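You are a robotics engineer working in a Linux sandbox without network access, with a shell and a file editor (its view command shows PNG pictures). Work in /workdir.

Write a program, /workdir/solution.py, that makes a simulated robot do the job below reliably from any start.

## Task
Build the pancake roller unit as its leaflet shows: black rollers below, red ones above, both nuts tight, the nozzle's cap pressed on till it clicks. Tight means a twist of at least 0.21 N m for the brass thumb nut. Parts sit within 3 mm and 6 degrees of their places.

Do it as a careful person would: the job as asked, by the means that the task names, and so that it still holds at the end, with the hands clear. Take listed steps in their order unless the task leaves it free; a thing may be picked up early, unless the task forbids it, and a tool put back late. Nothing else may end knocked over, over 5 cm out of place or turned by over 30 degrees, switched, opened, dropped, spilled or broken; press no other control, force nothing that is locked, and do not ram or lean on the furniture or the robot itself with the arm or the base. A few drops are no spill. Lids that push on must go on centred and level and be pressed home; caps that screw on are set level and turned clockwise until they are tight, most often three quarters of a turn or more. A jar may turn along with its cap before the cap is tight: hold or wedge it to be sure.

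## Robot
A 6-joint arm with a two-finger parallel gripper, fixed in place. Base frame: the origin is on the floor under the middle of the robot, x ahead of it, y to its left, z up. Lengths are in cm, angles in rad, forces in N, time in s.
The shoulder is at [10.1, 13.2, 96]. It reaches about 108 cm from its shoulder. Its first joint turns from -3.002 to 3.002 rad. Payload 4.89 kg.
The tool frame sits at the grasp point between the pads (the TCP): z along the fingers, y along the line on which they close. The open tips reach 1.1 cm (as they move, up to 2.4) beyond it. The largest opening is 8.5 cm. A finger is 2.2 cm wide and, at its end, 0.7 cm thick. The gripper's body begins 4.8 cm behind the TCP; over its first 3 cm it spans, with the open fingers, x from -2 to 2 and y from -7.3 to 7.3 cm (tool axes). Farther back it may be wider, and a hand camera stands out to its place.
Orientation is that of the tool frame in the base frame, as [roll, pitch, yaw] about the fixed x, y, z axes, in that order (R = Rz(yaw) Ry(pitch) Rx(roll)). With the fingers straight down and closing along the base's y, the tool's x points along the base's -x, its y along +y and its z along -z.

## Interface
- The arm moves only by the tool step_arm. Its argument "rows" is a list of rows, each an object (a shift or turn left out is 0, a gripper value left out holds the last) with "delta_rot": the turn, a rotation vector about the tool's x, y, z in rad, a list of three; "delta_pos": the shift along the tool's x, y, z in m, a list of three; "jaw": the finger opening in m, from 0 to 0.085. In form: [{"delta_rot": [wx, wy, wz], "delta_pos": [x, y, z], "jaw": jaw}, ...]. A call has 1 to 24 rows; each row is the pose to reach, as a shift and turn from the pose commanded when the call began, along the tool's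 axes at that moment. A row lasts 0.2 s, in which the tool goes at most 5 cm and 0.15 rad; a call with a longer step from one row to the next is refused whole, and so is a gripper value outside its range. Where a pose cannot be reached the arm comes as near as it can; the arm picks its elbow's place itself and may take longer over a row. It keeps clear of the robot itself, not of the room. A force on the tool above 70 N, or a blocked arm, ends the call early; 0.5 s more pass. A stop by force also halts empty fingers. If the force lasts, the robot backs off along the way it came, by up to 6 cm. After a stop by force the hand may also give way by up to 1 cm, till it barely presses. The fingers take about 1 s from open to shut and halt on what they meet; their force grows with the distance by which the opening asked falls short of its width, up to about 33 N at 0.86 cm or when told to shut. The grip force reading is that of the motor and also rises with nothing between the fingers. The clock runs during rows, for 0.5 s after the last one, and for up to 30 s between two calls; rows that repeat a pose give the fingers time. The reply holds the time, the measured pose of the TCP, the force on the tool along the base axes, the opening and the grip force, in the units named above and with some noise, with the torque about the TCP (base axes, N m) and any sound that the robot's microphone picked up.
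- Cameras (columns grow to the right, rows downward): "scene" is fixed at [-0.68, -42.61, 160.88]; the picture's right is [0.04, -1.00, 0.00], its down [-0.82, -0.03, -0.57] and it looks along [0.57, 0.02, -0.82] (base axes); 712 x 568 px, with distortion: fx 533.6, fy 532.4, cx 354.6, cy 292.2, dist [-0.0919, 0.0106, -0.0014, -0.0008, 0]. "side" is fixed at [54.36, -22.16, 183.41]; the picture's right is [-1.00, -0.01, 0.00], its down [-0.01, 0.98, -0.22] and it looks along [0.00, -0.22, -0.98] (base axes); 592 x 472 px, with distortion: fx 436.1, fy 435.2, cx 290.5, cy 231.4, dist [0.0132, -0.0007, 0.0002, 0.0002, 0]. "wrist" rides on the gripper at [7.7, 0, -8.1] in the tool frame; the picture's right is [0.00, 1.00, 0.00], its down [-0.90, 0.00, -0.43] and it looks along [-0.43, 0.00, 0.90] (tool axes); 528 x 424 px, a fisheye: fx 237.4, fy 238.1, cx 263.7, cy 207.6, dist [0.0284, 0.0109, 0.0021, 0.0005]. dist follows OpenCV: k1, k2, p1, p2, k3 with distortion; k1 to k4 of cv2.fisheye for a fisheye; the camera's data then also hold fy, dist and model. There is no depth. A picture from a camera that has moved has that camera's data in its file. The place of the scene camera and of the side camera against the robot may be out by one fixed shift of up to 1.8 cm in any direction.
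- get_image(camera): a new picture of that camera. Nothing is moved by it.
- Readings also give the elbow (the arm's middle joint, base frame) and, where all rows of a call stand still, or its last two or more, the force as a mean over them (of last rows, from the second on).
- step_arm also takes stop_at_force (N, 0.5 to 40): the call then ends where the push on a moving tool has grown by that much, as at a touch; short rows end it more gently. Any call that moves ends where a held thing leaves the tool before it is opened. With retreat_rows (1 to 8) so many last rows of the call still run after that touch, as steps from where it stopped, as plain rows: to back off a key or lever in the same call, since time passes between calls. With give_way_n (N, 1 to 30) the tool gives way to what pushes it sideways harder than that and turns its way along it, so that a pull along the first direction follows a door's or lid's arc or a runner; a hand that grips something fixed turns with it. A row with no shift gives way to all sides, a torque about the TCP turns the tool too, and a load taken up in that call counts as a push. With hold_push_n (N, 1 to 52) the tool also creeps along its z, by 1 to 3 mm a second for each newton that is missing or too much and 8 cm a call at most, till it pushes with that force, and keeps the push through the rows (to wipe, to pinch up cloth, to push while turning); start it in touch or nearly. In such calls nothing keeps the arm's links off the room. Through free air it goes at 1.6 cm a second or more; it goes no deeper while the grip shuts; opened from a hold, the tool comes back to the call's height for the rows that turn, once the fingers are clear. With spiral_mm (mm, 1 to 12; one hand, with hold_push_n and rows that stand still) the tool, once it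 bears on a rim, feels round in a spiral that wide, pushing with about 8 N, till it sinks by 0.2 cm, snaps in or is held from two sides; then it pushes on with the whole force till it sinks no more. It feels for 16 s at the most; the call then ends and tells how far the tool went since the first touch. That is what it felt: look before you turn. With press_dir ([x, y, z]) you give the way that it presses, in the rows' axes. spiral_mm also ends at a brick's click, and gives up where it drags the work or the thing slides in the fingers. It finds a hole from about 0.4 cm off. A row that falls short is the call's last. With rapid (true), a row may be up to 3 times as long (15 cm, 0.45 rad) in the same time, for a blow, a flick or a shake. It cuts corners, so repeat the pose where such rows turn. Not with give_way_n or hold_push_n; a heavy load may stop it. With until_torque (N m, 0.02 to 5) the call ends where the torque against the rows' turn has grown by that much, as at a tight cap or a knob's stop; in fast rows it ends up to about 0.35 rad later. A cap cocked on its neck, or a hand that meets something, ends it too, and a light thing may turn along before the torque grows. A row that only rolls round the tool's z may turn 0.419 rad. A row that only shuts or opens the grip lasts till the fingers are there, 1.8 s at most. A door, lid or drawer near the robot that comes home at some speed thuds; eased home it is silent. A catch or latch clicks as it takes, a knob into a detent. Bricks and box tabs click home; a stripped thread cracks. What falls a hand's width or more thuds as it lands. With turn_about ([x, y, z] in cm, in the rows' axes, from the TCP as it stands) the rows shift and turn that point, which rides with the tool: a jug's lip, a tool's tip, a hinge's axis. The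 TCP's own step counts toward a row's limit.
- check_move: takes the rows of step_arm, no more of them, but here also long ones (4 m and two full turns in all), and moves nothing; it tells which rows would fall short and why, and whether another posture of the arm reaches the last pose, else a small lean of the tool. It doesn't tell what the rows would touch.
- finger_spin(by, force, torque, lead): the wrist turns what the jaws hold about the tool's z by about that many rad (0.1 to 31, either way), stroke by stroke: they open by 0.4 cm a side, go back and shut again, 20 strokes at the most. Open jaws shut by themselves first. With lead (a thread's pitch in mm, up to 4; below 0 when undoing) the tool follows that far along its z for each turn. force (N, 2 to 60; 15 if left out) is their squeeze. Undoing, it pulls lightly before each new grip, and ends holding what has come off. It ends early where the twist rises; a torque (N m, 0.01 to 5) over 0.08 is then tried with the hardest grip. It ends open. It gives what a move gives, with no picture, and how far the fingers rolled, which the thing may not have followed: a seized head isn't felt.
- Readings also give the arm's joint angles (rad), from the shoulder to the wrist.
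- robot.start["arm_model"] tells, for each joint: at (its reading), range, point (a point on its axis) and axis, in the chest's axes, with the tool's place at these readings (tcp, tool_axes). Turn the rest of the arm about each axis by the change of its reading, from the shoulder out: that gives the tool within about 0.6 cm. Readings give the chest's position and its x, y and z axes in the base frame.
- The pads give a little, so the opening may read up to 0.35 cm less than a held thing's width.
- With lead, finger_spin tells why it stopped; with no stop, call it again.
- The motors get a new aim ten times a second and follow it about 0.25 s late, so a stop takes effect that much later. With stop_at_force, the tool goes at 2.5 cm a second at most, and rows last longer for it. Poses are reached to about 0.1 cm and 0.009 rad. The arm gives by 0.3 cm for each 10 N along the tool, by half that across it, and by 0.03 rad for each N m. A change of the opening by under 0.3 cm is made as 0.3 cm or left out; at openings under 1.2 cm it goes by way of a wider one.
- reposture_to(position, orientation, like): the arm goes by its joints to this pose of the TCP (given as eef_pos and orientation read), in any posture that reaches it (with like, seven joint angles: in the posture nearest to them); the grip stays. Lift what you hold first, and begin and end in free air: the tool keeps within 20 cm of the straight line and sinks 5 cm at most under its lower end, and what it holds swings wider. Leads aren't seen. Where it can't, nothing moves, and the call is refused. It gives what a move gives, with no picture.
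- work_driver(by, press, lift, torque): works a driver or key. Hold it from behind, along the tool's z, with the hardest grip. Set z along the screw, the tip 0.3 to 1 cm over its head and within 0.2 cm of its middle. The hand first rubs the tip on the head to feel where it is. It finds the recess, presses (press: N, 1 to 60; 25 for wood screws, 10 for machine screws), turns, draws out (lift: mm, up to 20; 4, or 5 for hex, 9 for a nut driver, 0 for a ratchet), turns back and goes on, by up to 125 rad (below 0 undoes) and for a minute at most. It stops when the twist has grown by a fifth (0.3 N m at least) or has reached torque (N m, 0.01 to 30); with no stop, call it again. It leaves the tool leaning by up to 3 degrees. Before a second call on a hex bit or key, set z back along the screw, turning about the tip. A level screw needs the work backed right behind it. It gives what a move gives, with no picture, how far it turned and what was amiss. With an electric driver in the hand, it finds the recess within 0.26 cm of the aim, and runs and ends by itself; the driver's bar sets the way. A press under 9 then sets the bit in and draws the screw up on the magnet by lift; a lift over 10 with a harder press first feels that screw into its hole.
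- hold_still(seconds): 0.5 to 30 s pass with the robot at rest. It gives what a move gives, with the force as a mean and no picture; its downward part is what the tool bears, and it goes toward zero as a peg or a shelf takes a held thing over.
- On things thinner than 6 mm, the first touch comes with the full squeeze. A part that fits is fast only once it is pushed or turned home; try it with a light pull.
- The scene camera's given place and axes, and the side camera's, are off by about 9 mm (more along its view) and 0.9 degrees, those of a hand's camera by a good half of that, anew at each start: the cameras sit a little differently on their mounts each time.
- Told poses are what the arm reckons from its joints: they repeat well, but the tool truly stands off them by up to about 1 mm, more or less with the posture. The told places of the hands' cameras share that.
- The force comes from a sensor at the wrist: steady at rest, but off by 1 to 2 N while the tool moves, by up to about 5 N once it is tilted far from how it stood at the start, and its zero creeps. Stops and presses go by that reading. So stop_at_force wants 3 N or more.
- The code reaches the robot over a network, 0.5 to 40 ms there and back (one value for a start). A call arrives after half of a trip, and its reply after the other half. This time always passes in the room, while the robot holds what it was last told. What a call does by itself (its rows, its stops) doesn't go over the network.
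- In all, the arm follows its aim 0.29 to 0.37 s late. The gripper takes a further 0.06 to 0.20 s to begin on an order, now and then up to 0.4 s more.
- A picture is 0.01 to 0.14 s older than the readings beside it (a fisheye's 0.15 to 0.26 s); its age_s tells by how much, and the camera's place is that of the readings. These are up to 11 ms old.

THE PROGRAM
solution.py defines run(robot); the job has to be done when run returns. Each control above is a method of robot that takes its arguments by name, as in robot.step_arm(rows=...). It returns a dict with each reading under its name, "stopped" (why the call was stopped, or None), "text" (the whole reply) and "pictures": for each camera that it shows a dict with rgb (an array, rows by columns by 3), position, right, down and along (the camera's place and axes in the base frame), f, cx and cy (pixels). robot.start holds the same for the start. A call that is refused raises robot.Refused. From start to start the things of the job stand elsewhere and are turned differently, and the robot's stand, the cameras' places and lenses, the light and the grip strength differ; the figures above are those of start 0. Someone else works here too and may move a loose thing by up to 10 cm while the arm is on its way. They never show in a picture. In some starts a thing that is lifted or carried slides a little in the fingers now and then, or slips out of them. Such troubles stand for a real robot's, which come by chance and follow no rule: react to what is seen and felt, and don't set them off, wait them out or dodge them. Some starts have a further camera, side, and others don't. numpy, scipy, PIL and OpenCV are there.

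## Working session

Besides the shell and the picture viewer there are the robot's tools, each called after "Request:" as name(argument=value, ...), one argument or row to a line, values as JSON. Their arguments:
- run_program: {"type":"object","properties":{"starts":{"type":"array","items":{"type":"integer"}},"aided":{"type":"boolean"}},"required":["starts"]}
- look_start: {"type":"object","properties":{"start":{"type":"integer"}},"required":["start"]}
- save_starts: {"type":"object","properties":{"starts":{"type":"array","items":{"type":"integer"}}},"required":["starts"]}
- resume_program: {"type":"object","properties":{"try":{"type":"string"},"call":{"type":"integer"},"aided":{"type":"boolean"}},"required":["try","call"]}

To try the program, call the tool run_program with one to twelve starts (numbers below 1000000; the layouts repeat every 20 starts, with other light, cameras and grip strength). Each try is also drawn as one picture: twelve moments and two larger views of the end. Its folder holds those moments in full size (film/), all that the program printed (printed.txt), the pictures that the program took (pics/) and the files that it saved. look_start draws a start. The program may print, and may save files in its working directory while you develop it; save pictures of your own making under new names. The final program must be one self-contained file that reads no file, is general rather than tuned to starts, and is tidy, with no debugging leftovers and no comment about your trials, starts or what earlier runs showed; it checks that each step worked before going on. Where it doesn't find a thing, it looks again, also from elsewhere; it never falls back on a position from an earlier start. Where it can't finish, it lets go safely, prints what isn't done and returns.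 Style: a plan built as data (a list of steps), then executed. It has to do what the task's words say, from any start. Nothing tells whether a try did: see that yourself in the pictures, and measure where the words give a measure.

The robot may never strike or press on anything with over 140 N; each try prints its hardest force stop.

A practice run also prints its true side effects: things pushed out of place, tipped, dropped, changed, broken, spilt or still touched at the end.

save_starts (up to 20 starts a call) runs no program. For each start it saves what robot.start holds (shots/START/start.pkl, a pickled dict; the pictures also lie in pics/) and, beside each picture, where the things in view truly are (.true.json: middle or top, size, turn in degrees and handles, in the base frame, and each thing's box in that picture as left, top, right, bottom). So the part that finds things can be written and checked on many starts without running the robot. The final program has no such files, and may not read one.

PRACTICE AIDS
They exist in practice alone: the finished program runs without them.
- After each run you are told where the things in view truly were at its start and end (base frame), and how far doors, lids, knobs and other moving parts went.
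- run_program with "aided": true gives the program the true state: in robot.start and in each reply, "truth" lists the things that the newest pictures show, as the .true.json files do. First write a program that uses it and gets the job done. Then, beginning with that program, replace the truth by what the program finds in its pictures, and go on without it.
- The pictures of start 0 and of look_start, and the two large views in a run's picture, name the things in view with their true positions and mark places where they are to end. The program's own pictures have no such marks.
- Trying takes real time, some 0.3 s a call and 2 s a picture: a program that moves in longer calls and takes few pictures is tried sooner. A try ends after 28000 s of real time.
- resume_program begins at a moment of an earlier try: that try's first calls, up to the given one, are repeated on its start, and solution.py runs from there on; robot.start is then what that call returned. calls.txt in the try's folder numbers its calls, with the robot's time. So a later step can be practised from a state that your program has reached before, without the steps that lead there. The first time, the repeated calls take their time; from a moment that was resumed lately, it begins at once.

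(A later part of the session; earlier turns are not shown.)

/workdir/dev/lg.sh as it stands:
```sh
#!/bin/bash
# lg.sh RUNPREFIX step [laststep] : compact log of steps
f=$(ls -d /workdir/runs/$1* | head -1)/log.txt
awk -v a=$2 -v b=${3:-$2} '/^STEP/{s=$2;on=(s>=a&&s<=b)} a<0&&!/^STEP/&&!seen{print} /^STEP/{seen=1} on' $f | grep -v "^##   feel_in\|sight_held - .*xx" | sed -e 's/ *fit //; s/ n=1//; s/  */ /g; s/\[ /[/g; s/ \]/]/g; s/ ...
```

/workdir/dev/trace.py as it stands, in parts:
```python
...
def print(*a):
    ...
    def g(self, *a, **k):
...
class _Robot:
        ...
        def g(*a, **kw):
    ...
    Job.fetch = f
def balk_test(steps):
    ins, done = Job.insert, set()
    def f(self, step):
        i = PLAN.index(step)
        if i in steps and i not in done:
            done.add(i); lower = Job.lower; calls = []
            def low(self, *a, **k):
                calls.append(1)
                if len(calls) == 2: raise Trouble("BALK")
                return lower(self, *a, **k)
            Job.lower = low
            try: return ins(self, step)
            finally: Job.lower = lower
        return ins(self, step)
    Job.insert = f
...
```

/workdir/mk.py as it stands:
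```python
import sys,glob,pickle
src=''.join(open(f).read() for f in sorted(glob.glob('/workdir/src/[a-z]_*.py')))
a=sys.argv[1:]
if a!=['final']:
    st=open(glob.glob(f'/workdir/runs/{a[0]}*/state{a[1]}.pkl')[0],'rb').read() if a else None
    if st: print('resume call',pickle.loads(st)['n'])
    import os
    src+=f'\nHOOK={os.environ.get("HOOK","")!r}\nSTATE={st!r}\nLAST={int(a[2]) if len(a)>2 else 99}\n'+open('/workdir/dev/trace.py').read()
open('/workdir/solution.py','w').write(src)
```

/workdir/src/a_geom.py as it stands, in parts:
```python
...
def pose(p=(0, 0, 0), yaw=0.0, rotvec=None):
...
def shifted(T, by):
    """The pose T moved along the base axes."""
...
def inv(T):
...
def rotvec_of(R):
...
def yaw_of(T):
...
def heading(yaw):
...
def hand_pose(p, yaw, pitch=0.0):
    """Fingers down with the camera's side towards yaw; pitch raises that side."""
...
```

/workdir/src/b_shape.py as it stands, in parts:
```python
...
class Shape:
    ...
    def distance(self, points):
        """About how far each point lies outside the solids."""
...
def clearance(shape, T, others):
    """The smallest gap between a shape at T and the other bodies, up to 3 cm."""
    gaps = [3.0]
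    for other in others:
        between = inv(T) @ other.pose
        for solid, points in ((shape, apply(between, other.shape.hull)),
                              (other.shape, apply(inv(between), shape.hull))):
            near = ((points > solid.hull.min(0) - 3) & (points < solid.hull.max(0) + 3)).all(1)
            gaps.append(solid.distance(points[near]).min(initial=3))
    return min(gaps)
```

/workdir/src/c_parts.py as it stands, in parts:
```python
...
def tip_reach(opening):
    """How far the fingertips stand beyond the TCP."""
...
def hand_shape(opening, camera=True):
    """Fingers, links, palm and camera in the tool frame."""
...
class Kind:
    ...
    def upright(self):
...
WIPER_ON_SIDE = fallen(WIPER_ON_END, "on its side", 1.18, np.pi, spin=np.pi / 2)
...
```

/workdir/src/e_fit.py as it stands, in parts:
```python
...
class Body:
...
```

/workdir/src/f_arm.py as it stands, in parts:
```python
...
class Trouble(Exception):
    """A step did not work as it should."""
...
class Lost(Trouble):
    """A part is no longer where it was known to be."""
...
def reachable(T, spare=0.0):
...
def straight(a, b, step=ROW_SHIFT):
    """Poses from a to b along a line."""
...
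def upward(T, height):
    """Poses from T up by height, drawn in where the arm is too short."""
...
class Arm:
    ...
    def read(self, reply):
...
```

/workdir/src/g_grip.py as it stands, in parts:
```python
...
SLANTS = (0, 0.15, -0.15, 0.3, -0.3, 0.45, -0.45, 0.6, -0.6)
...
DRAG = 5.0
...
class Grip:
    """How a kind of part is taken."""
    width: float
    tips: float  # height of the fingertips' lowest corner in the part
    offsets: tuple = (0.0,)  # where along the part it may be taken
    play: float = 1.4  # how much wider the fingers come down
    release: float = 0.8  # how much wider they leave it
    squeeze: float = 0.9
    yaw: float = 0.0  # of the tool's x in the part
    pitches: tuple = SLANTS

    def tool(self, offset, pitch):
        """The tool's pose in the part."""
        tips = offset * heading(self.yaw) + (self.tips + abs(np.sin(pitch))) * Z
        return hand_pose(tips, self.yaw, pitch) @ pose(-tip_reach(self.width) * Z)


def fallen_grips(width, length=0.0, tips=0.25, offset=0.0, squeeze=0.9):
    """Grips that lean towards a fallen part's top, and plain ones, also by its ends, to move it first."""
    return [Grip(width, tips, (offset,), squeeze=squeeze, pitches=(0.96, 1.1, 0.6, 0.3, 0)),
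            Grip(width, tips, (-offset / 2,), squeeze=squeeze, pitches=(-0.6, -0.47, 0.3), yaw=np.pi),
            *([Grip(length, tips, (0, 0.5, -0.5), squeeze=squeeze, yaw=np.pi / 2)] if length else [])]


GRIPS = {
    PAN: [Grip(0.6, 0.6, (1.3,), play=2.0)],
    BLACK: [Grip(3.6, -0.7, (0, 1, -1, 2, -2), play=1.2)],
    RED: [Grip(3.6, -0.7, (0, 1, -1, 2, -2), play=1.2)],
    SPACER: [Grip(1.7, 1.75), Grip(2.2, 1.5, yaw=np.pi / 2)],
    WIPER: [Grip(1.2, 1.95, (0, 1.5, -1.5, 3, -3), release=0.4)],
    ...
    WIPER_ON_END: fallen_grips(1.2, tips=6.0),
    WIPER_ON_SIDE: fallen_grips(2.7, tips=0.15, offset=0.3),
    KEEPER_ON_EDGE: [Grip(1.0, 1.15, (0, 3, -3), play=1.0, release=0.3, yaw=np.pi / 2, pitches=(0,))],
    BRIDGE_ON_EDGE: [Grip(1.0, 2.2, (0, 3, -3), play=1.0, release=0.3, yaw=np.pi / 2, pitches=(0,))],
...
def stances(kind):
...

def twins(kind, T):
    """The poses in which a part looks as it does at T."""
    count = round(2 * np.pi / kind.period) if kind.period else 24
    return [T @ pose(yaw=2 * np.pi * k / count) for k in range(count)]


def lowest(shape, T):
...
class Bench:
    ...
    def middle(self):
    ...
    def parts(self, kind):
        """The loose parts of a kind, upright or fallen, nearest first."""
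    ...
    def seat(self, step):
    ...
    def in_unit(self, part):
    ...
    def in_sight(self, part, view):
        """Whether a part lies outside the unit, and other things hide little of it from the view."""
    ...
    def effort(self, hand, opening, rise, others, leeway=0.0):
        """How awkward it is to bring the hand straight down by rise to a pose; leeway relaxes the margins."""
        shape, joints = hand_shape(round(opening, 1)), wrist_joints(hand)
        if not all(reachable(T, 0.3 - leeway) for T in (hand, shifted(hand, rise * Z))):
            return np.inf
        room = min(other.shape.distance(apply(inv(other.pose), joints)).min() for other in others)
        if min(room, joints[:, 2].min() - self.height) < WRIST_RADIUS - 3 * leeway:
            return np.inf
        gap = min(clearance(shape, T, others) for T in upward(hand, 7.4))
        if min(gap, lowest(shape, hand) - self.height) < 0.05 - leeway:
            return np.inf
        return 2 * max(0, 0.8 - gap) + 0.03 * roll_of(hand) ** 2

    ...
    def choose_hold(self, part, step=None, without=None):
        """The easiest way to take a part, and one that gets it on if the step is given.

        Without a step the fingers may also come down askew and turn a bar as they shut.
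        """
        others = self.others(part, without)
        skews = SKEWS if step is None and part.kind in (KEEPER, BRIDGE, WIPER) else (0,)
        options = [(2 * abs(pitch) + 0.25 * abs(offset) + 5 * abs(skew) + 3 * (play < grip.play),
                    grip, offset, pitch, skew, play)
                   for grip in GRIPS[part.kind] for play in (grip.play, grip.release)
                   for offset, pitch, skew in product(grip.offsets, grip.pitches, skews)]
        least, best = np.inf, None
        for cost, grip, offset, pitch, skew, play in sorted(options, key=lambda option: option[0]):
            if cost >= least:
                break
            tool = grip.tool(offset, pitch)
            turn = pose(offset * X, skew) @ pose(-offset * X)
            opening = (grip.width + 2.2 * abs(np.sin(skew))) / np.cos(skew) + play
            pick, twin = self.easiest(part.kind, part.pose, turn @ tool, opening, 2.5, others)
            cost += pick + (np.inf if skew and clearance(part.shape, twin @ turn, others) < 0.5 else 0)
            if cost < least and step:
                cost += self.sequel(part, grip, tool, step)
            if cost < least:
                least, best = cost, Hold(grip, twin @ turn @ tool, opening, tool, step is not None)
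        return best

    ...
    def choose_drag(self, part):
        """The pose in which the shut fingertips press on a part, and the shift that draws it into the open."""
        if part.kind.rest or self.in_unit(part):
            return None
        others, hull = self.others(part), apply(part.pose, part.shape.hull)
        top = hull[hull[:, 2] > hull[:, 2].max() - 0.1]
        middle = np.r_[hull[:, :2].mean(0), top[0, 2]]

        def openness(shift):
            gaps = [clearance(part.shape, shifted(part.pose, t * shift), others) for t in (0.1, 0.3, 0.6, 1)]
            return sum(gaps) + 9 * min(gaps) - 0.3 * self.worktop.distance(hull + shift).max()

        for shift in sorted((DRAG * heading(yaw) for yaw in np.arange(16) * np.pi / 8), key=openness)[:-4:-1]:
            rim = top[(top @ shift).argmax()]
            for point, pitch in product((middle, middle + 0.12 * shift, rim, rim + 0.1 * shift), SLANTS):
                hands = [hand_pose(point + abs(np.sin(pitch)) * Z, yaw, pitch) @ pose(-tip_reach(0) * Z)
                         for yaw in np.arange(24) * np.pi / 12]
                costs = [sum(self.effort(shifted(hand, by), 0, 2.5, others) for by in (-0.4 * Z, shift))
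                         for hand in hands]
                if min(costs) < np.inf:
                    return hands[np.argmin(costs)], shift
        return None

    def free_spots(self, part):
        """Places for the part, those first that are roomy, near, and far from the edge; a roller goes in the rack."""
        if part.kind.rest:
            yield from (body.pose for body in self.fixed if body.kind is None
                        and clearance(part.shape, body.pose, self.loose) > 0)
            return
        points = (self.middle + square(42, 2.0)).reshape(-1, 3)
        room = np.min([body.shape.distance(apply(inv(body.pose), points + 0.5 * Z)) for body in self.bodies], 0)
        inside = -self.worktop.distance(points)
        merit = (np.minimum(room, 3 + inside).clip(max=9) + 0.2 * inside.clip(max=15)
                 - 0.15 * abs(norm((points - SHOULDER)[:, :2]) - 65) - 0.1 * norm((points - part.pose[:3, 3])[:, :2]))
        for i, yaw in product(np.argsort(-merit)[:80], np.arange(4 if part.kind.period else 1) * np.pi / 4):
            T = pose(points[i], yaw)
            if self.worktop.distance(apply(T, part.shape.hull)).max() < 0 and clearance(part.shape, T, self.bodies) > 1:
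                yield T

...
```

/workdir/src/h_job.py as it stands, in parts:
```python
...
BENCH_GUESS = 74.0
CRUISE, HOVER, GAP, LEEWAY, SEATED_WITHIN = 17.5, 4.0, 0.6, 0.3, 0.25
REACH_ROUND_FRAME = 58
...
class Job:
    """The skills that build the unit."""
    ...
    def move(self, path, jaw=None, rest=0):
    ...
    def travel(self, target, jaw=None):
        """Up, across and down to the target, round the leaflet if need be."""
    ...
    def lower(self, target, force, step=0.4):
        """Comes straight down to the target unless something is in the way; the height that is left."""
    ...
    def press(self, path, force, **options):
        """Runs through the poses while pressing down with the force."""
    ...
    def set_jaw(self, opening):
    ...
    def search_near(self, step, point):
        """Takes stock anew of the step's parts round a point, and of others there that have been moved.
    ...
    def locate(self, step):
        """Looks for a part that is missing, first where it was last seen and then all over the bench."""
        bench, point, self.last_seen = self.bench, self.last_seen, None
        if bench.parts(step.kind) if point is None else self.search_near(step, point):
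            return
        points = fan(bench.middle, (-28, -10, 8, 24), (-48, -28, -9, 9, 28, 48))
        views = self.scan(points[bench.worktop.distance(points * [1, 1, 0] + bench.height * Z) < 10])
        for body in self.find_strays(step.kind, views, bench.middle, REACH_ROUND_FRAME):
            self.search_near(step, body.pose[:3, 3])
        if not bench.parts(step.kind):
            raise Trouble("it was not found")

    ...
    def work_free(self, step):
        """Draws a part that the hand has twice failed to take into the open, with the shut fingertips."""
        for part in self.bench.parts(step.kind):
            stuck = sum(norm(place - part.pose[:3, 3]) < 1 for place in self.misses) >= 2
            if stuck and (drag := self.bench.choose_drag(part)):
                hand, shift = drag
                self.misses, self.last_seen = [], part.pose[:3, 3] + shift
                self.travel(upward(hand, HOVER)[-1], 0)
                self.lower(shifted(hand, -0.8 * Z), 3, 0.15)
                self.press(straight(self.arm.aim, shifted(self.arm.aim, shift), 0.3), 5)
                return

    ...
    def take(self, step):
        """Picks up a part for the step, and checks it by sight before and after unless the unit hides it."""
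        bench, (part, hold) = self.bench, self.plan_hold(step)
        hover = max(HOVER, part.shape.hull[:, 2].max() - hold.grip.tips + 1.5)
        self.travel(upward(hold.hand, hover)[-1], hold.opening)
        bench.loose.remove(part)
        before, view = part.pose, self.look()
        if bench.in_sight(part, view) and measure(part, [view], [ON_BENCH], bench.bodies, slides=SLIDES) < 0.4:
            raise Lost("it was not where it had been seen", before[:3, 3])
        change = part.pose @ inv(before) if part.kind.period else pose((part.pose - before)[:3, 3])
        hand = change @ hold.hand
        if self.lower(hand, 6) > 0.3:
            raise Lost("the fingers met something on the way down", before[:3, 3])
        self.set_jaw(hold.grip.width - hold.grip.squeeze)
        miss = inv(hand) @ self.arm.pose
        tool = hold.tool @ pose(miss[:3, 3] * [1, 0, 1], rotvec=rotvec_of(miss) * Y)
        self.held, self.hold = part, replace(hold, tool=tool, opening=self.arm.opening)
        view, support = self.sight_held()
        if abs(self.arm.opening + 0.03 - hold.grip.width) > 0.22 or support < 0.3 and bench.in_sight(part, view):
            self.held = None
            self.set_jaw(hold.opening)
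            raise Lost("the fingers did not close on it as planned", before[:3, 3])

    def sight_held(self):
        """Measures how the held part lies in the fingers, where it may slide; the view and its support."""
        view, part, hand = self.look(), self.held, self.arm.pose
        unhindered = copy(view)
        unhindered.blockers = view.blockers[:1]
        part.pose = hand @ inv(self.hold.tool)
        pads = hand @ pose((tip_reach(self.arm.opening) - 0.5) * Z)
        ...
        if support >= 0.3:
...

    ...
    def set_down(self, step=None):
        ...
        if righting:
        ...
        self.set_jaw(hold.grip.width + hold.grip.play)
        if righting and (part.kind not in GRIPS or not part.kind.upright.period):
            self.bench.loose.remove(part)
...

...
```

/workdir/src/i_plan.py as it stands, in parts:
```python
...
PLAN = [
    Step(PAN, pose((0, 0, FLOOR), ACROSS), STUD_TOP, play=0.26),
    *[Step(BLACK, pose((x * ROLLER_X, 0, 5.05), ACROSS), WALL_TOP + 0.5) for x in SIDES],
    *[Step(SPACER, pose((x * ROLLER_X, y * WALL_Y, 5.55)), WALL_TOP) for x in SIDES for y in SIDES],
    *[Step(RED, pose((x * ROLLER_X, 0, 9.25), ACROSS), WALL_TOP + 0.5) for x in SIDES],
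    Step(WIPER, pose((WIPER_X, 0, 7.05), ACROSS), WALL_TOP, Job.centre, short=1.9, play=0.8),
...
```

```bash
cd /workdir; python3 - <<'EOF'
p='src/g_grip.py'; s=open(p).read()
s=s.replace('''    pitches: tuple = SLANTS

''','''    pitches: tuple = SLANTS
    fringes: tuple = (0.8, -0.8, 1.4, -1.4)  # further offsets, which serve only to move it

''')
s=s.replace('''    WIPER_ON_SIDE: fallen_grips(2.7, tips=0.15, offset=0.3),
''','''    WIPER_ON_SIDE: [*fallen_grips(2.7, tips=0.15, offset=0.3), Grip(2.7, 0.15, (), fringes=(0, 3, -3, 5.5, -5.5))],
''')
s=s.replace('''        options = [(2 * abs(pitch) + 0.25 * abs(offset) + 5 * abs(skew) + 3 * (play < grip.play),
                    grip, offset, pitch, skew, play)
                   for grip in GRIPS[part.kind] for play in (grip.play, grip.release)
                   for offset, pitch, skew in product(grip.offsets, grip.pitches, skews)]
''','''        options = [(2 * abs(pitch) + (0.25 if offset in grip.offsets else 1) * abs(offset) + 5 * abs(skew)
                    + 3 * (play < grip.play), grip, offset, pitch, skew, play)
                   for grip in GRIPS[part.kind] for offset in grip.offsets + (() if step else grip.fringes)
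                   for pitch, skew, play in product(grip.pitches, skews, (grip.play, grip.release))]
''')
s=s.replace('''def twins(kind, T):''','''def widths(kind):
    """The openings at which the fingers may hold a part, however it lies."""
    return np.array([grip.width for stance in stances(kind.upright) for grip in GRIPS[stance]])


def twins(kind, T):''')
open(p,'w').write(s)

p='src/h_job.py'; s=open(p).read()
old=s[s.index("        self.set_jaw(hold.grip.width - hold.grip.squeeze)\n"):s.index("    def sight_held(self):")]
new='''        self.set_jaw(hold.grip.width - hold.grip.squeeze)
        width = self.arm.opening + PAD_GIVE
        if width < hold.grip.width - hold.grip.squeeze + 0.18 or np.abs(widths(part.kind) - width).min() > 0.22:
            self.set_jaw(hold.opening)
            raise Lost("the fingers did not close on it", before[:3, 3])
        miss = inv(hand) @ self.arm.pose
        tool = hold.tool @ pose(miss[:3, 3] * [1, 0, 1], rotvec=rotvec_of(miss) * Y)
        self.held, self.hold = part, replace(hold, tool=tool, opening=self.arm.opening)
        view, support = self.sight_held()
        if abs(width - hold.grip.width) > 0.22 or support < 0.3 and bench.in_sight(part, view):
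            self.hold.grip, self.hold.gets_on = replace(hold.grip, width=width), False

'''
s=s.replace(old,new)
s=s.replace('''        """Picks up a part for the step, and checks it by sight before and after unless the unit hides it."""''','''        """Picks up a part for the step, and checks it by sight before and after unless the unit hides it.

        A hold that turns out other than planned serves only to move the part.
        """''')
s=s.replace("CRUISE, HOVER, GAP, LEEWAY, SEATED_WITHIN = 17.5, 4.0, 0.6, 0.3, 0.25","CRUISE, HOVER, GAP, LEEWAY, SEATED_WITHIN, PAD_GIVE = 17.5, 4.0, 0.6, 0.3, 0.25, 0.03")
s=s.replace('''        self.sight_held()
        self.lower(shifted(spot @ hold.tool, 1.0 * Z), 4)''','''        _, support = self.sight_held()
        self.lower(shifted(spot @ hold.tool, 1.0 * Z), 4)''')
s=s.replace("        if righting and (part.kind not in GRIPS or not part.kind.upright.period):","        if support < 0.45 or righting and (part.kind not in GRIPS or not part.kind.upright.period):")
s=s.replace("self.press(straight(self.arm.aim, shifted(self.arm.aim, shift), 0.3), 5)","self.press([self.arm.aim] * 5 + straight(self.arm.aim, shifted(self.arm.aim, shift), 0.35), 5)")
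open(p,'w').write(s)
EOF
rm -rf /workdir/dev/src_034; cp -r src dev/src_034
cd dev; export OMP_NUM_THREADS=1; (timeout 500 python3 cover.py 0 150 > /tmp/c0.txt 2>&1 &); timeout 500 python3 cover.py 150 150 > /tmp/c1.txt 2>&1; cat /tmp/c0.txt /tmp/c1.txt | grep -c .; for w in " on \[" " off " shove NONE neighbour; do cat /tmp/c0.txt /tmp/c1.txt | grep -c "$w"; done; cat /tmp/c0.txt /tmp/c1.txt | grep "NONE\|Error\|shove" | head -50; cd ..;  HOOK="robot_at(316)" python3 mk.py 033_start72 16
```

```text
113
71
27
15
0
0
0 start58 12 bridge on its edge shove [-8.4 10.2] 113 dist 55 4s
1 start69 11 keeper bar on its edge shove [12.8  3.8] 172 dist 77 4s
14 start63 14 thumb nut leaning shove [-6.3  9.9] -59 dist 71 6s
15 start59 13 thumb nut leaning shove [ 11.1 -10.5] -73 dist 93 27s
39 start74 11 keeper bar shove [-2.8  9.2] 3 dist 81 113s
50 start56 14 thumb nut leaning shove [ -7.1 -10.2] -175 dist 61 6s
55 start74 14 thumb nut leaning shove [5.4 9.5] 48 dist 82 5s
61 start68 9 wiper on its side shove [ -3.9 -10.3] 169 dist 88 35s
65 start63 3 spacer on its edge shove [12.  -6.9] 80 dist 87 15s
151 start55 10 keeper bar on its edge shove [-10.6  11.2] 155 dist 61 17s
160 start61 11 keeper bar shove [-0.1 -8.9] 3 dist 54 118s
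170 start56 14 thumb nut leaning shove [ 5.3 -9.2] -149 dist 56 9s
173 start57 3 spacer on its face shove [-13.   -5.7] -141 dist 69 24s
175 start55 11 keeper bar shove [21.3  6.4] -179 dist 69 83s
180 start64 11 keeper bar on its edge shove [3.6 8.7] 93 dist 82 24s
resume call 309
```

Request:
resume_program(
  try="033_start72",
  call=316,
)

```text
start 72: the program ran to its end; ended at 2368 s after 470 calls; force stops 0; side effects: none; picture: runs/035_start72/film.png
truly, at the start (base frame, cm): roller frame middle [68.2, -41.4, 80.6], turned -135.0 degrees; crumb pan middle [75.5, -17.3, 74.9], turned -129.0 degrees; black roller middle [97.2, -21.0, 76.5], turned -128.0 degrees; black roller middle [89.6, -30.8, 76.5], turned -128.0 degrees; red roller middle [85.7, -35.6, 76.5], turned -128.0 degrees; red roller middle [93.4, -25.9, 76.5], turned -128.0 degrees; blue spacer middle [60.3, -22.6, 75.6], turned 82.0 degrees; blue spacer middle [48.9, -55.8, 75.6], turned 148.0 degrees; blue spacer middle [53.7, -53.6, 75.6], turned 37.0 degrees; blue spacer middle [37.8, -53.7, 75.6], turned 59.0 degrees; yellow wiper middle [43.3, -45.3, 75.3], turned -61.0 degrees; keeper bar middle [52.7, -67.2, 74.5], turned -128.0 degrees; keeper bar middle [61.7, -70.6, 74.5], turned -129.0 degrees; white bridge middle [37.3, -63.5, 74.5], turned 57.0 degrees; batter nozzle middle [58.1, -32.9, 76.4], turned 115.0 degrees; brass thumb nut middle [63.4, -57.0, 74.8], turned -111.0 degrees
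truly, at the end (base frame, cm): roller frame middle [68.2, -41.4, 80.6], turned -135.0 degrees; crumb pan middle [68.3, -41.4, 75.9], turned -135.0 degrees; black roller middle [64.9, -44.8, 79.0], turned -135.0 degrees; black roller middle [71.6, -38.0, 79.0], turned -135.0 degrees; red roller middle [71.6, -38.0, 83.2], turned -135.0 degrees; red roller middle [64.9, -44.7, 83.2], turned -135.0 degrees; blue spacer middle [67.2, -33.6, 81.1], turned -135.0 degrees; blue spacer middle [60.4, -40.3, 81.1], turned 45.0 degrees; blue spacer middle [69.2, -49.1, 81.1], turned 45.0 degrees; blue spacer middle [75.9, -42.3, 81.1], turned -135.0 degrees; yellow wiper middle [63.0, -46.6, 82.3], turned 45.0 degrees; keeper bar middle [64.0, -37.0, 84.3], turned 45.0 degrees; keeper bar middle [72.7, -45.6, 84.3], turned 45.0 degrees; white bridge middle [68.2, -41.4, 85.3], turned 45.0 degrees; batter nozzle middle [68.2, -41.3, 86.0], turned 151.0 degrees; brass thumb nut middle [63.9, -37.0, 86.6], turned 122.0 degrees
Stopped: the cap could not be fitted. Not done: cap
```

```bash
cd /workdir; sh dev/lg.sh 035_start72 16 | head -60
```

```text
STEP 16 cap #316 t=1008 cpu=1
 plan_hold t=1008 #316 cap [77.1 -49.02] pitch=0.15 off=-0.4 open=3.7 on=True
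take cap #319 sup=0.00 d=[0 0 0] r=[0 0 0]
## cap: it was not where it had been seen
 find cap [(1, 2.61, [77.8, -43.9, 73.8])]
## cap: the hand cannot get at it
 find cap [(0, 2.69, [77.6, -43.9, 73.8])]
 plan_hold t=1142 #368 cap [77.6 -43.9] pitch=0.15 off=-1.2 open=3.7 on=False
 lower t=1182 #372 left=-0.01 F=[-0.5, -0.1, 2.0] 
 set_jaw t=1184 #373 open=2.42 g=18.7
held cap #374 sup=0.00 d=[0 0 0] r=[0 0 0]
 ! 375 step_arm  5: the held thing left the toolNone [78.43, -44.74, 85.9] 1.83 
 carry high [52.79 -54.33 82.24]
## cap: it slipped out of the fingers
 find cap [(2, 3.57, [78.5, -46.5, 73.8])]
## cap: the hand cannot get at it
 find cap [(2, 3.21, [78.5, -46.5, 73.8])]
## cap: the hand cannot get at it
 find cap [(2, 3.32, [78.5, -46.5, 73.8])]
## drag cap upside down: None
## cap: the hand cannot get at it
 find cap [(2, 3.16, [78.5, -46.5, 73.8])]
## drag cap upside down: None
## cap: the hand cannot get at it
 find cap [(2, 3.28, [78.5, -46.5, 73.8])]
## drag cap upside down: None
## cap: the hand cannot get at it
 find cap [(2, 3.4, [78.5, -46.5, 73.8])]
## drag cap upside down: None
## cap: the hand cannot get at it
 find cap [(2, 3.39, [78.5, -46.5, 73.8])]
## drag cap upside down: None
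## cap: the hand cannot get at it
 find cap [(2, 3.31, [78.5, -46.5, 73.8])]
## drag cap upside down: None
## cap: the hand cannot get at it
 find cap [(2, 3.17, [78.5, -46.5, 73.8])]
## drag cap upside down: None
## cap: the hand cannot get at it
 find cap [(2, 3.41, [78.5, -46.5, 73.8])]
## drag cap upside down: None
## cap: the hand cannot get at it
 find cap [(2, 3.2, [78.5, -46.5, 73.8])]
## drag cap upside down: None
## cap: the hand cannot get at it
## Stopped: the cap could not be fitted. Not done: cap
```

```bash
cd /workdir; python3 - <<'EOF'
p='src/b_shape.py'; s=open(p).read()
s=s.replace('''            gaps.append(solid.distance(points[near]).min(initial=3))
''','''            if near.any():
                gaps.append(solid.distance(points[near]).min())
''')
open(p,'w').write(s)
p='src/g_grip.py'; s=open(p).read()
s=s.replace('''        gap = min(clearance(shape, T, others) for T in upward(hand, 7.4))
        if min(gap, lowest(shape, hand) - self.height) < 0.05 - leeway:
            return np.inf
''','''        gap, headroom = np.inf, lowest(shape, hand) - self.height
        for T in upward(hand, 7.4):
            gap = min(gap, clearance(shape, T, others))
            if min(gap, headroom) < 0.05 - leeway:
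                return np.inf
''')
old=s[s.index("        options = [(2 * abs(pitch) + (0.25"):s.index("        least, best = np.inf, None")]
new='''        options = [(2 * abs(pitch) + (0.25 if offset in grip.offsets else 1) * abs(offset) + 5 * abs(skew)
                    + 3 * (play < grip.play), grip, offset, pitch, skew, play)
                   for grip in GRIPS[part.kind] for offset, pitch in grip.variants(step is None)
                   for skew, play in product(skews, (grip.play, grip.release))]
'''
s=s.replace(old,new)
s=s.replace('''    def tool(self, offset, pitch):
''','''    def variants(self, only_to_move):
        """The pairs of offset and pitch at which the part may be taken."""
        if only_to_move:
            return product(self.offsets + self.fringes, {*self.pitches, *SLANTS})
        return product(self.offsets, self.pitches)

    def tool(self, offset, pitch):
''')
s=s.replace("pitches=(0.96, 1.1, 0.6, 0.3, 0)),","pitches=(0.96, 1.1, 0.6)),")
s=s.replace("pitches=(-0.6, -0.47, 0.3), yaw=np.pi),","pitches=(-0.6, -0.47), yaw=np.pi),")
s=s.replace('"""Grips that lean towards a fallen part\'s top, and plain ones, also by its ends, to move it first."""','"""Grips that lean towards a fallen part\'s top, and one by its ends to move it first."""')
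old=s[s.index("        for shift in sorted((DRAG * heading"):s.index("    def free_spots(self, part):")]
new='''        shifts = sorted((DRAG * heading(yaw) for yaw in np.arange(16) * np.pi / 8), key=openness, reverse=True)
        rim = top[(top @ shifts[0]).argmax()]
        hands = [hand_pose(point + abs(np.sin(pitch)) * Z, yaw, pitch) @ pose(-tip_reach(0) * Z)
                 for point in (middle, middle + 0.12 * shifts[0], rim, rim + 0.1 * shifts[0])
                 for pitch, yaw in product(SLANTS, np.arange(24) * np.pi / 12)]
        hands = [hand for hand in hands if self.effort(shifted(hand, -0.4 * Z), 0, 2.5, others) < np.inf]
        return next(((hand, shift) for shift, hand in product(shifts[:9], hands)
                     if all(self.effort(shifted(hand, t * shift), 0, 2.5, others) < np.inf for t in (1, 0.6, 0.3))), None)

'''
s=s.replace(old,new)
open(p,'w').write(s)
EOF
cd dev; cat > q.py <<'EOF'
from data import *
for k in GRIPS:
    if k.righted:
        print(k.name,[[p for p in g.pitches+(0.3,0) if g.offsets and lowest(hand_shape(round(g.width+g.release,1)),inv(k.fall)@g.tool(g.offsets[0],p))>.15] for g in GRIPS[k]])
EOF
python3 q.py
```

```text
spacer on its edge [[0.96, 1.1], [-0.6, -0.47], []]
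spacer on its face [[0.96, 1.1], [-0.6, -0.47], []]
wiper on its end [[0.96, 1.1], [-0.6, -0.47]]
wiper on its side [[0.96, 1.1, 0.6], [-0.6, -0.47, 0], []]
keeper bar on its edge [[0, 0.3, 0]]
bridge on its edge [[0, 0.3, 0]]
thumb nut on its side [[0.96, 1.1], [], []]
thumb nut leaning [[0.96, 1.1, 0.6], [-0.6, -0.47]]
thumb nut upside down [[0.96, 1.1], [-0.6, -0.47]]
nozzle on its side [[0.96, 1.1], [-0.6, -0.47], []]
nozzle leaning [[0.96, 1.1, 0.6, 0.3], [-0.6, -0.47, 0]]
cap on its side [[0.96, 1.1], [], []]
cap upside down [[0.96, 1.1], []]
```

```bash
cd /workdir; sed -i 's/pitches=(0.96, 1.1, 0.6)),/pitches=(0.96, 1.1, 0.6, 0.3)),/; s/fringes=(0, 3, -3, 5.5, -5.5)/fringes=(3, -3, 5.5, -5.5)/' src/g_grip.py
cd dev; export OMP_NUM_THREADS=1; (timeout 500 python3 cover.py 0 150 > /tmp/c0.txt 2>&1 &); timeout 500 python3 cover.py 150 150 > /tmp/c1.txt 2>&1; cat /tmp/c0.txt /tmp/c1.txt | grep -c .; for w in " on \[" " off " shove NONE neighbour; do cat /tmp/c0.txt /tmp/c1.txt | grep -c "$w"; done; cat /tmp/c0.txt /tmp/c1.txt | grep "NONE\|Error\|shove" | head -50; cd ..;  HOOK="robot_at(316)" python3 mk.py 033_start72 16
```

```text
277
175
78
22
2
0
14 start63 14 thumb nut leaning shove [-6.3  9.9] -59 dist 71 18s
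15 start59 13 thumb nut leaning shove [ 11.1 -10.5] -73 dist 93 6s
39 start74 11 keeper bar shove [-2.8  9.2] 3 dist 81 43s
50 start56 14 thumb nut leaning shove [ -7.1 -10.2] -175 dist 61 15s
55 start74 14 thumb nut leaning shove [5.4 9.5] 48 dist 82 10s
61 start68 9 wiper on its side shove [ -3.9 -10.3] 169 dist 88 12s
65 start63 3 spacer on its edge shove [12.  -6.9] 80 dist 87 12s
77 start61 14 thumb nut leaning shove [13.1 -2.9] -110 dist 61 17s
82 start55 16 cap on its side shove [ 5.4 -9. ] 46 dist 81 15s
116 start64 5 spacer on its edge shove [2.9 9.3] -26 dist 83 15s
127 start70 3 spacer on its edge shove [-12.5  -6.7] 109 dist 95 5s
160 start61 11 keeper bar shove [-0.1 -8.9] 3 dist 54 51s
170 start56 14 thumb nut leaning shove [ 5.3 -9.2] -149 dist 56 19s
173 start57 3 spacer on its face shove [-13.   -5.7] -141 dist 69 26s
175 start55 11 keeper bar shove [21.3  6.4] -179 dist 69 37s
180 start64 11 keeper bar on its edge shove [3.6 8.7] 93 dist 82 14s
204 start55 11 keeper bar on its edge shove [11.8  3.8] -178 dist 69 18s
206 start70 15 nozzle leaning NONE [-12.3   1.7] 108 dist 95 4s
217 start55 15 nozzle leaning shove [ -1.9 -10.2] -2 dist 82 14s
248 start70 12 bridge on its edge shove [-11.5   8.6] 170 dist 95 3s
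257 start56 13 thumb nut on its side shove [ 4.8 -9.9] -1 dist 56 17s
262 start55 15 nozzle on its side shove [  8.3 -10.4] -171 dist 83 14s
271 start74 14 thumb nut leaning shove [-13.1   0.6] -82 dist 73 18s
274 start70 16 cap NONE [-12.2   4.2] -68 dist 95 8s
resume call 309
```

Request:
resume_program(
  try="033_start72",
  call=316,
)

```text
start 72: the program ran to its end; ended at 2091 s after 405 calls; force stops 0; side effects: none; picture: runs/036_start72/film.png
truly, at the start (base frame, cm): roller frame middle [68.2, -41.4, 80.6], turned -135.0 degrees; crumb pan middle [75.5, -17.3, 74.9], turned -129.0 degrees; black roller middle [97.2, -21.0, 76.5], turned -128.0 degrees; black roller middle [89.6, -30.8, 76.5], turned -128.0 degrees; red roller middle [85.7, -35.6, 76.5], turned -128.0 degrees; red roller middle [93.4, -25.9, 76.5], turned -128.0 degrees; blue spacer middle [60.3, -22.6, 75.6], turned 82.0 degrees; blue spacer middle [48.9, -55.8, 75.6], turned 148.0 degrees; blue spacer middle [53.7, -53.6, 75.6], turned 37.0 degrees; blue spacer middle [37.8, -53.7, 75.6], turned 59.0 degrees; yellow wiper middle [43.3, -45.3, 75.3], turned -61.0 degrees; keeper bar middle [52.7, -67.2, 74.5], turned -128.0 degrees; keeper bar middle [61.7, -70.6, 74.5], turned -129.0 degrees; white bridge middle [37.3, -63.5, 74.5], turned 57.0 degrees; batter nozzle middle [58.1, -32.9, 76.4], turned 115.0 degrees; brass thumb nut middle [63.4, -57.0, 74.8], turned -111.0 degrees
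truly, at the end (base frame, cm): roller frame middle [68.2, -41.4, 80.6], turned -135.0 degrees; crumb pan middle [68.3, -41.4, 75.9], turned -135.0 degrees; black roller middle [64.9, -44.8, 79.0], turned -135.0 degrees; black roller middle [71.7, -38.0, 79.0], turned -135.0 degrees; red roller middle [71.6, -38.0, 83.2], turned -135.0 degrees; red roller middle [64.9, -44.7, 83.2], turned -135.0 degrees; blue spacer middle [67.2, -33.6, 81.1], turned -135.0 degrees; blue spacer middle [60.4, -40.3, 81.1], turned 45.0 degrees; blue spacer middle [76.0, -42.4, 81.1], turned -135.0 degrees; yellow wiper middle [63.0, -46.6, 82.3], turned 45.0 degrees; keeper bar middle [64.0, -37.0, 84.3], turned 45.0 degrees; keeper bar middle [72.7, -45.6, 84.3], turned 45.0 degrees; white bridge middle [68.2, -41.4, 85.3], turned 45.0 degrees; batter nozzle middle [68.2, -41.3, 86.0], turned 151.0 degrees; brass thumb nut middle [63.9, -37.0, 86.6], turned 122.0 degrees; brass thumb nut middle [72.6, -45.7, 86.6], turned 129.0 degrees
Stopped: the cap could not be fitted. Not done: cap
```

```bash
cd /workdir; sh dev/lg.sh 036_start72 16 | grep -v "^ lower\|^frame" | head -60
```

```text
STEP 16 cap #316 t=1011 cpu=1
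 plan_hold t=1011 #316 cap [77.1 -49.02] pitch=0.15 off=-0.4 open=3.7 on=True
take cap #318 sup=0.00 d=[0 0 0] r=[0 0 0]
## cap: it was not where it had been seen
 find cap []
 find cap [(1, 2.4, [64.6, -51.2, 75.5])]
## cap: the hand cannot get at it
 find cap []
 find cap []
 find cap []
 find cap []
## cap: it was not found
 find cap []
 find cap []
## cap: it was not found
 find cap []
 find cap []
## cap: it was not found
 find cap []
 find cap []
## cap: it was not found
 find cap []
 find cap []
## cap: it was not found
 find cap []
 find cap []
## cap: it was not found
 find cap []
 find cap []
## cap: it was not found
 find cap []
 find cap []
## cap: it was not found
 find cap []
 find cap []
## cap: it was not found
 find cap []
 find cap []
## cap: it was not found
 find cap []
 find cap []
## cap: it was not found
 find cap []
 find cap []
## cap: it was not found
## Stopped: the cap could not be fitted. Not done: cap
```

```bash
cd /workdir/dev; sed -n '312,330p' ../runs/036_start72/calls.txt | cut -c1-160; ls ../runs/036_start72/pics | head -12;  python3 - <<'EOF'
import cv2,glob,numpy as np
fs=sorted(glob.glob('/workdir/runs/036_start72/pics/*_wrist.png'))[:6]
im=[cv2.imread(f) for f in fs]
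cv2.imwrite('/tmp/a.png',np.vstack([np.hstack(im[:3]),np.hstack(im[3:])]))
EOF
```

```text
312 1000.3 s get_image
313 1003.8 s step_arm
314 1006.0 s step_arm
315 1006.1 s get_image
316 1011.4 s step_arm
317 1018.3 s step_arm
318 1018.3 s get_image
319 1020.6 s step_arm
320 1024.6 s step_arm
321 1024.7 s get_image
322 1027.4 s step_arm
323 1027.4 s get_image
324 1029.8 s step_arm
325 1029.8 s get_image
326 1032.6 s step_arm
327 1032.6 s get_image
328 1065.5 s step_arm
329 1065.5 s get_image
330 1068.3 s step_arm
365_wrist.json
365_wrist.png
368_wrist.json
368_wrist.png
370_wrist.json
370_wrist.png
372_wrist.json
372_wrist.png
374_wrist.json
374_wrist.png
377_wrist.json
377_wrist.png
```

View /tmp/a.png

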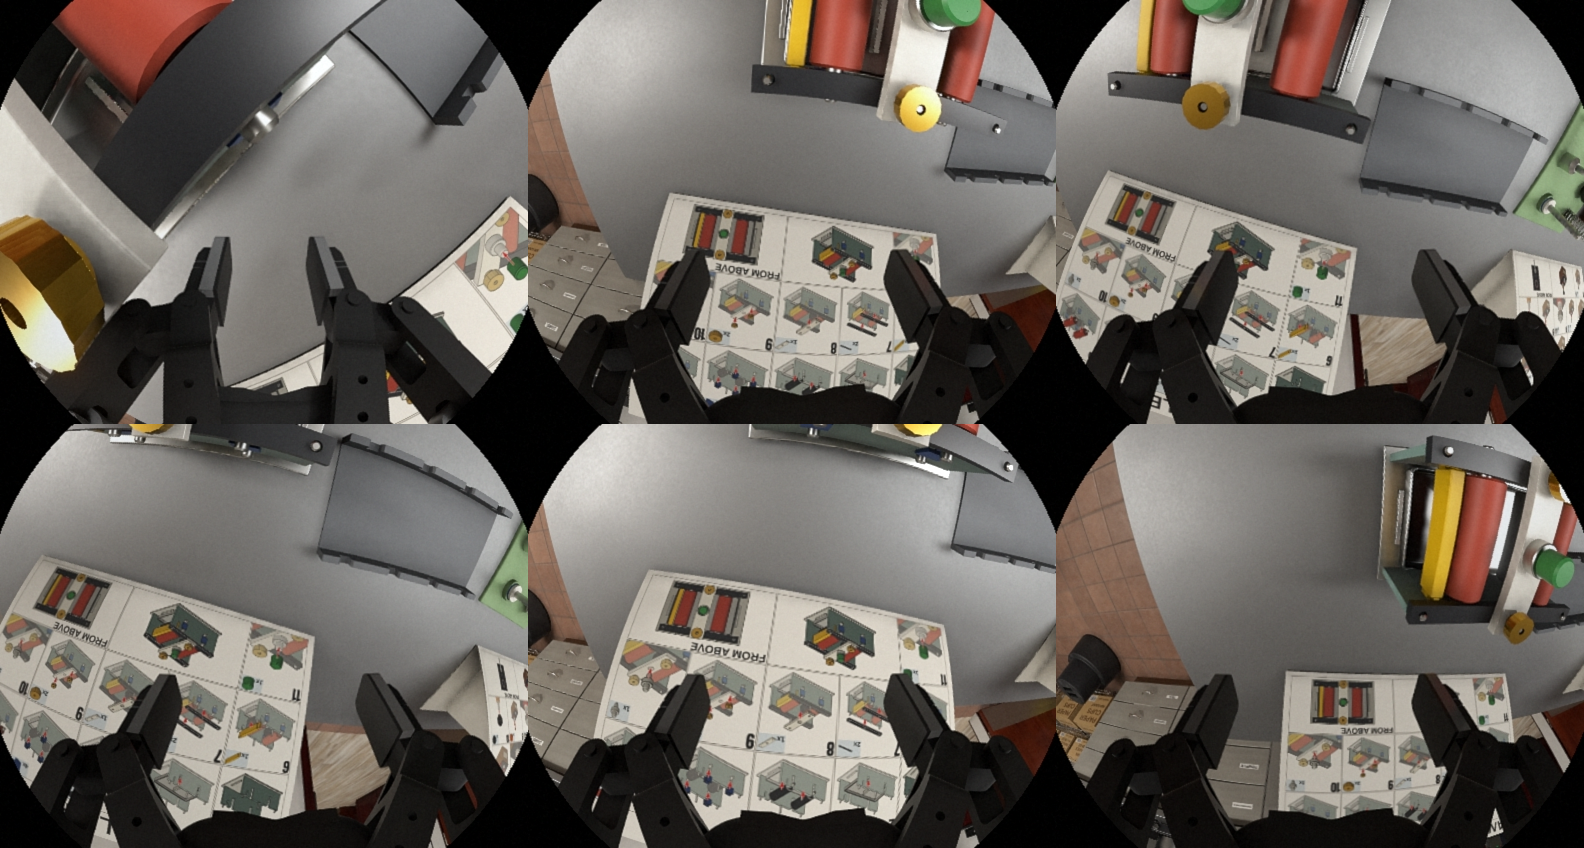

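```bash
cd /workdir; python3 - <<'EOF'
p='src/h_job.py'; s=open(p).read()
s=s.replace('''        if not bench.parts(step.kind):
            raise Trouble("it was not found")''','''        if not (bench.parts(step.kind) or self.search_near(step, bench.seat(step)[:3, 3])):
            raise Trouble("it was not found")''')
s=s.replace('''"""Looks for a part that is missing, first where it was last seen and then all over the bench."""''','''"""Looks for a part that is missing: where it was last seen, all over the bench, and at its seat."""''')
open(p,'w').write(s)
p='dev/trace.py'; s=open(p).read()
s=s.replace('''def balk_test(steps):''','''def drop_near(steps, seed=0, over=False, chance=1.0):
    fetch, done = Job.fetch, set()
    def f(self, step):
        fetch(self, step); i = PLAN.index(step); b = self.bench
        rng = np.random.default_rng([seed, i, int(abs(b.middle[0] * 100))])
        if i in steps and i not in done and rng.random() < chance:
            done.add(i); part = self.held; T0 = self.arm.aim @ inv(self.hold.tool)
            for _ in range(3000):
                T = pose(b.middle + [*rng.uniform(-22, 22, 2), 0], yaw_of(T0) + rng.uniform(-1, 1))
                if over:
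                    t = rng.uniform(.3, 1); T[:2, 3] = (T0 + t * (b.seat(step) - T0))[:2, 3]
                    ok = b.in_unit(Body(part.shape, T))
                else:
                    ok = not b.in_unit(Body(part.shape, T)) and 0.2 < clearance(part.shape, shifted(T, part.kind.rest * Z), [b.frame]) < 1.5 and clearance(part.shape, shifted(T, part.kind.rest * Z), b.bodies) > .2
                hand = shifted(T, (CRUISE + part.kind.rest) * Z) @ self.hold.tool
                if ok and reachable(hand, 1) and clearance(hand_shape(5.0), hand, b.fixed) > 2: break
            else: return
            self.travel(hand)
            with suppress(OutOfReach): self.move([self.arm.aim @ pose(rotvec=[*rng.uniform(-.12, .12, 2), 0])])
            self.held = None; self.set_jaw(self.hold.grip.width + 2)
            raise Lost("DROP", (self.arm.pose @ inv(self.hold.tool))[:3, 3])
    Job.fetch = f
def give_up(n):
    loc, c = Job.locate, [0]
    def f(self, step):
        try: loc(self, step)
        except Trouble as t:
            c[0] += "not found" in str(t)
            if c[0] >= n: raise self.robot.Refused("GIVEN UP")
            raise
    Job.locate = f
def balk_test(steps):''')
open(p,'w').write(s)
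EOF
HOOK="drop_near((4,6,9,11,13,15,16),1); give_up(2)" python3 mk.py; cat dev/sm.py
```

```text
# sm.py RUNPREFIX : one line per try with its messages
import sys,glob,re
for d in sorted(glob.glob(f'/workdir/runs/{sys.argv[1]}*')):
    out=[];step=-1;last=None
    for l in open(d+'/log.txt'):
        if l.startswith('STEP'): step=int(l.split()[1])
        m=None
        if l.startswith('##'): m=re.sub(r'^## +([a-z ]+: )?','',l.strip()); m=re.sub(r'set_down t=\d+ (#\d+).*',r'set_down\1',m).replace('it ','').replace('was not where had been seen','moved').replace(' out of the fingers','')
        elif 'plan_hold' in l and (re.search(r' (on its|leaning|upside)',l) or 'on=False' in l): m='<'+re.sub(r'.*#\d+ ','',l.split('[')[0]).strip()+(' off' if 'on=False' in l else '')+'>'
        elif 'centre t=' in l: m=None
        if m:
            if step!=last: out.append(f'| {step}:'); last=step
            out.append(m+';')
    print(d.split('/')[-1],'last',step,' '.join(out)[:int(sys.argv[2]) if len(sys.argv)>2 else 1500])
```

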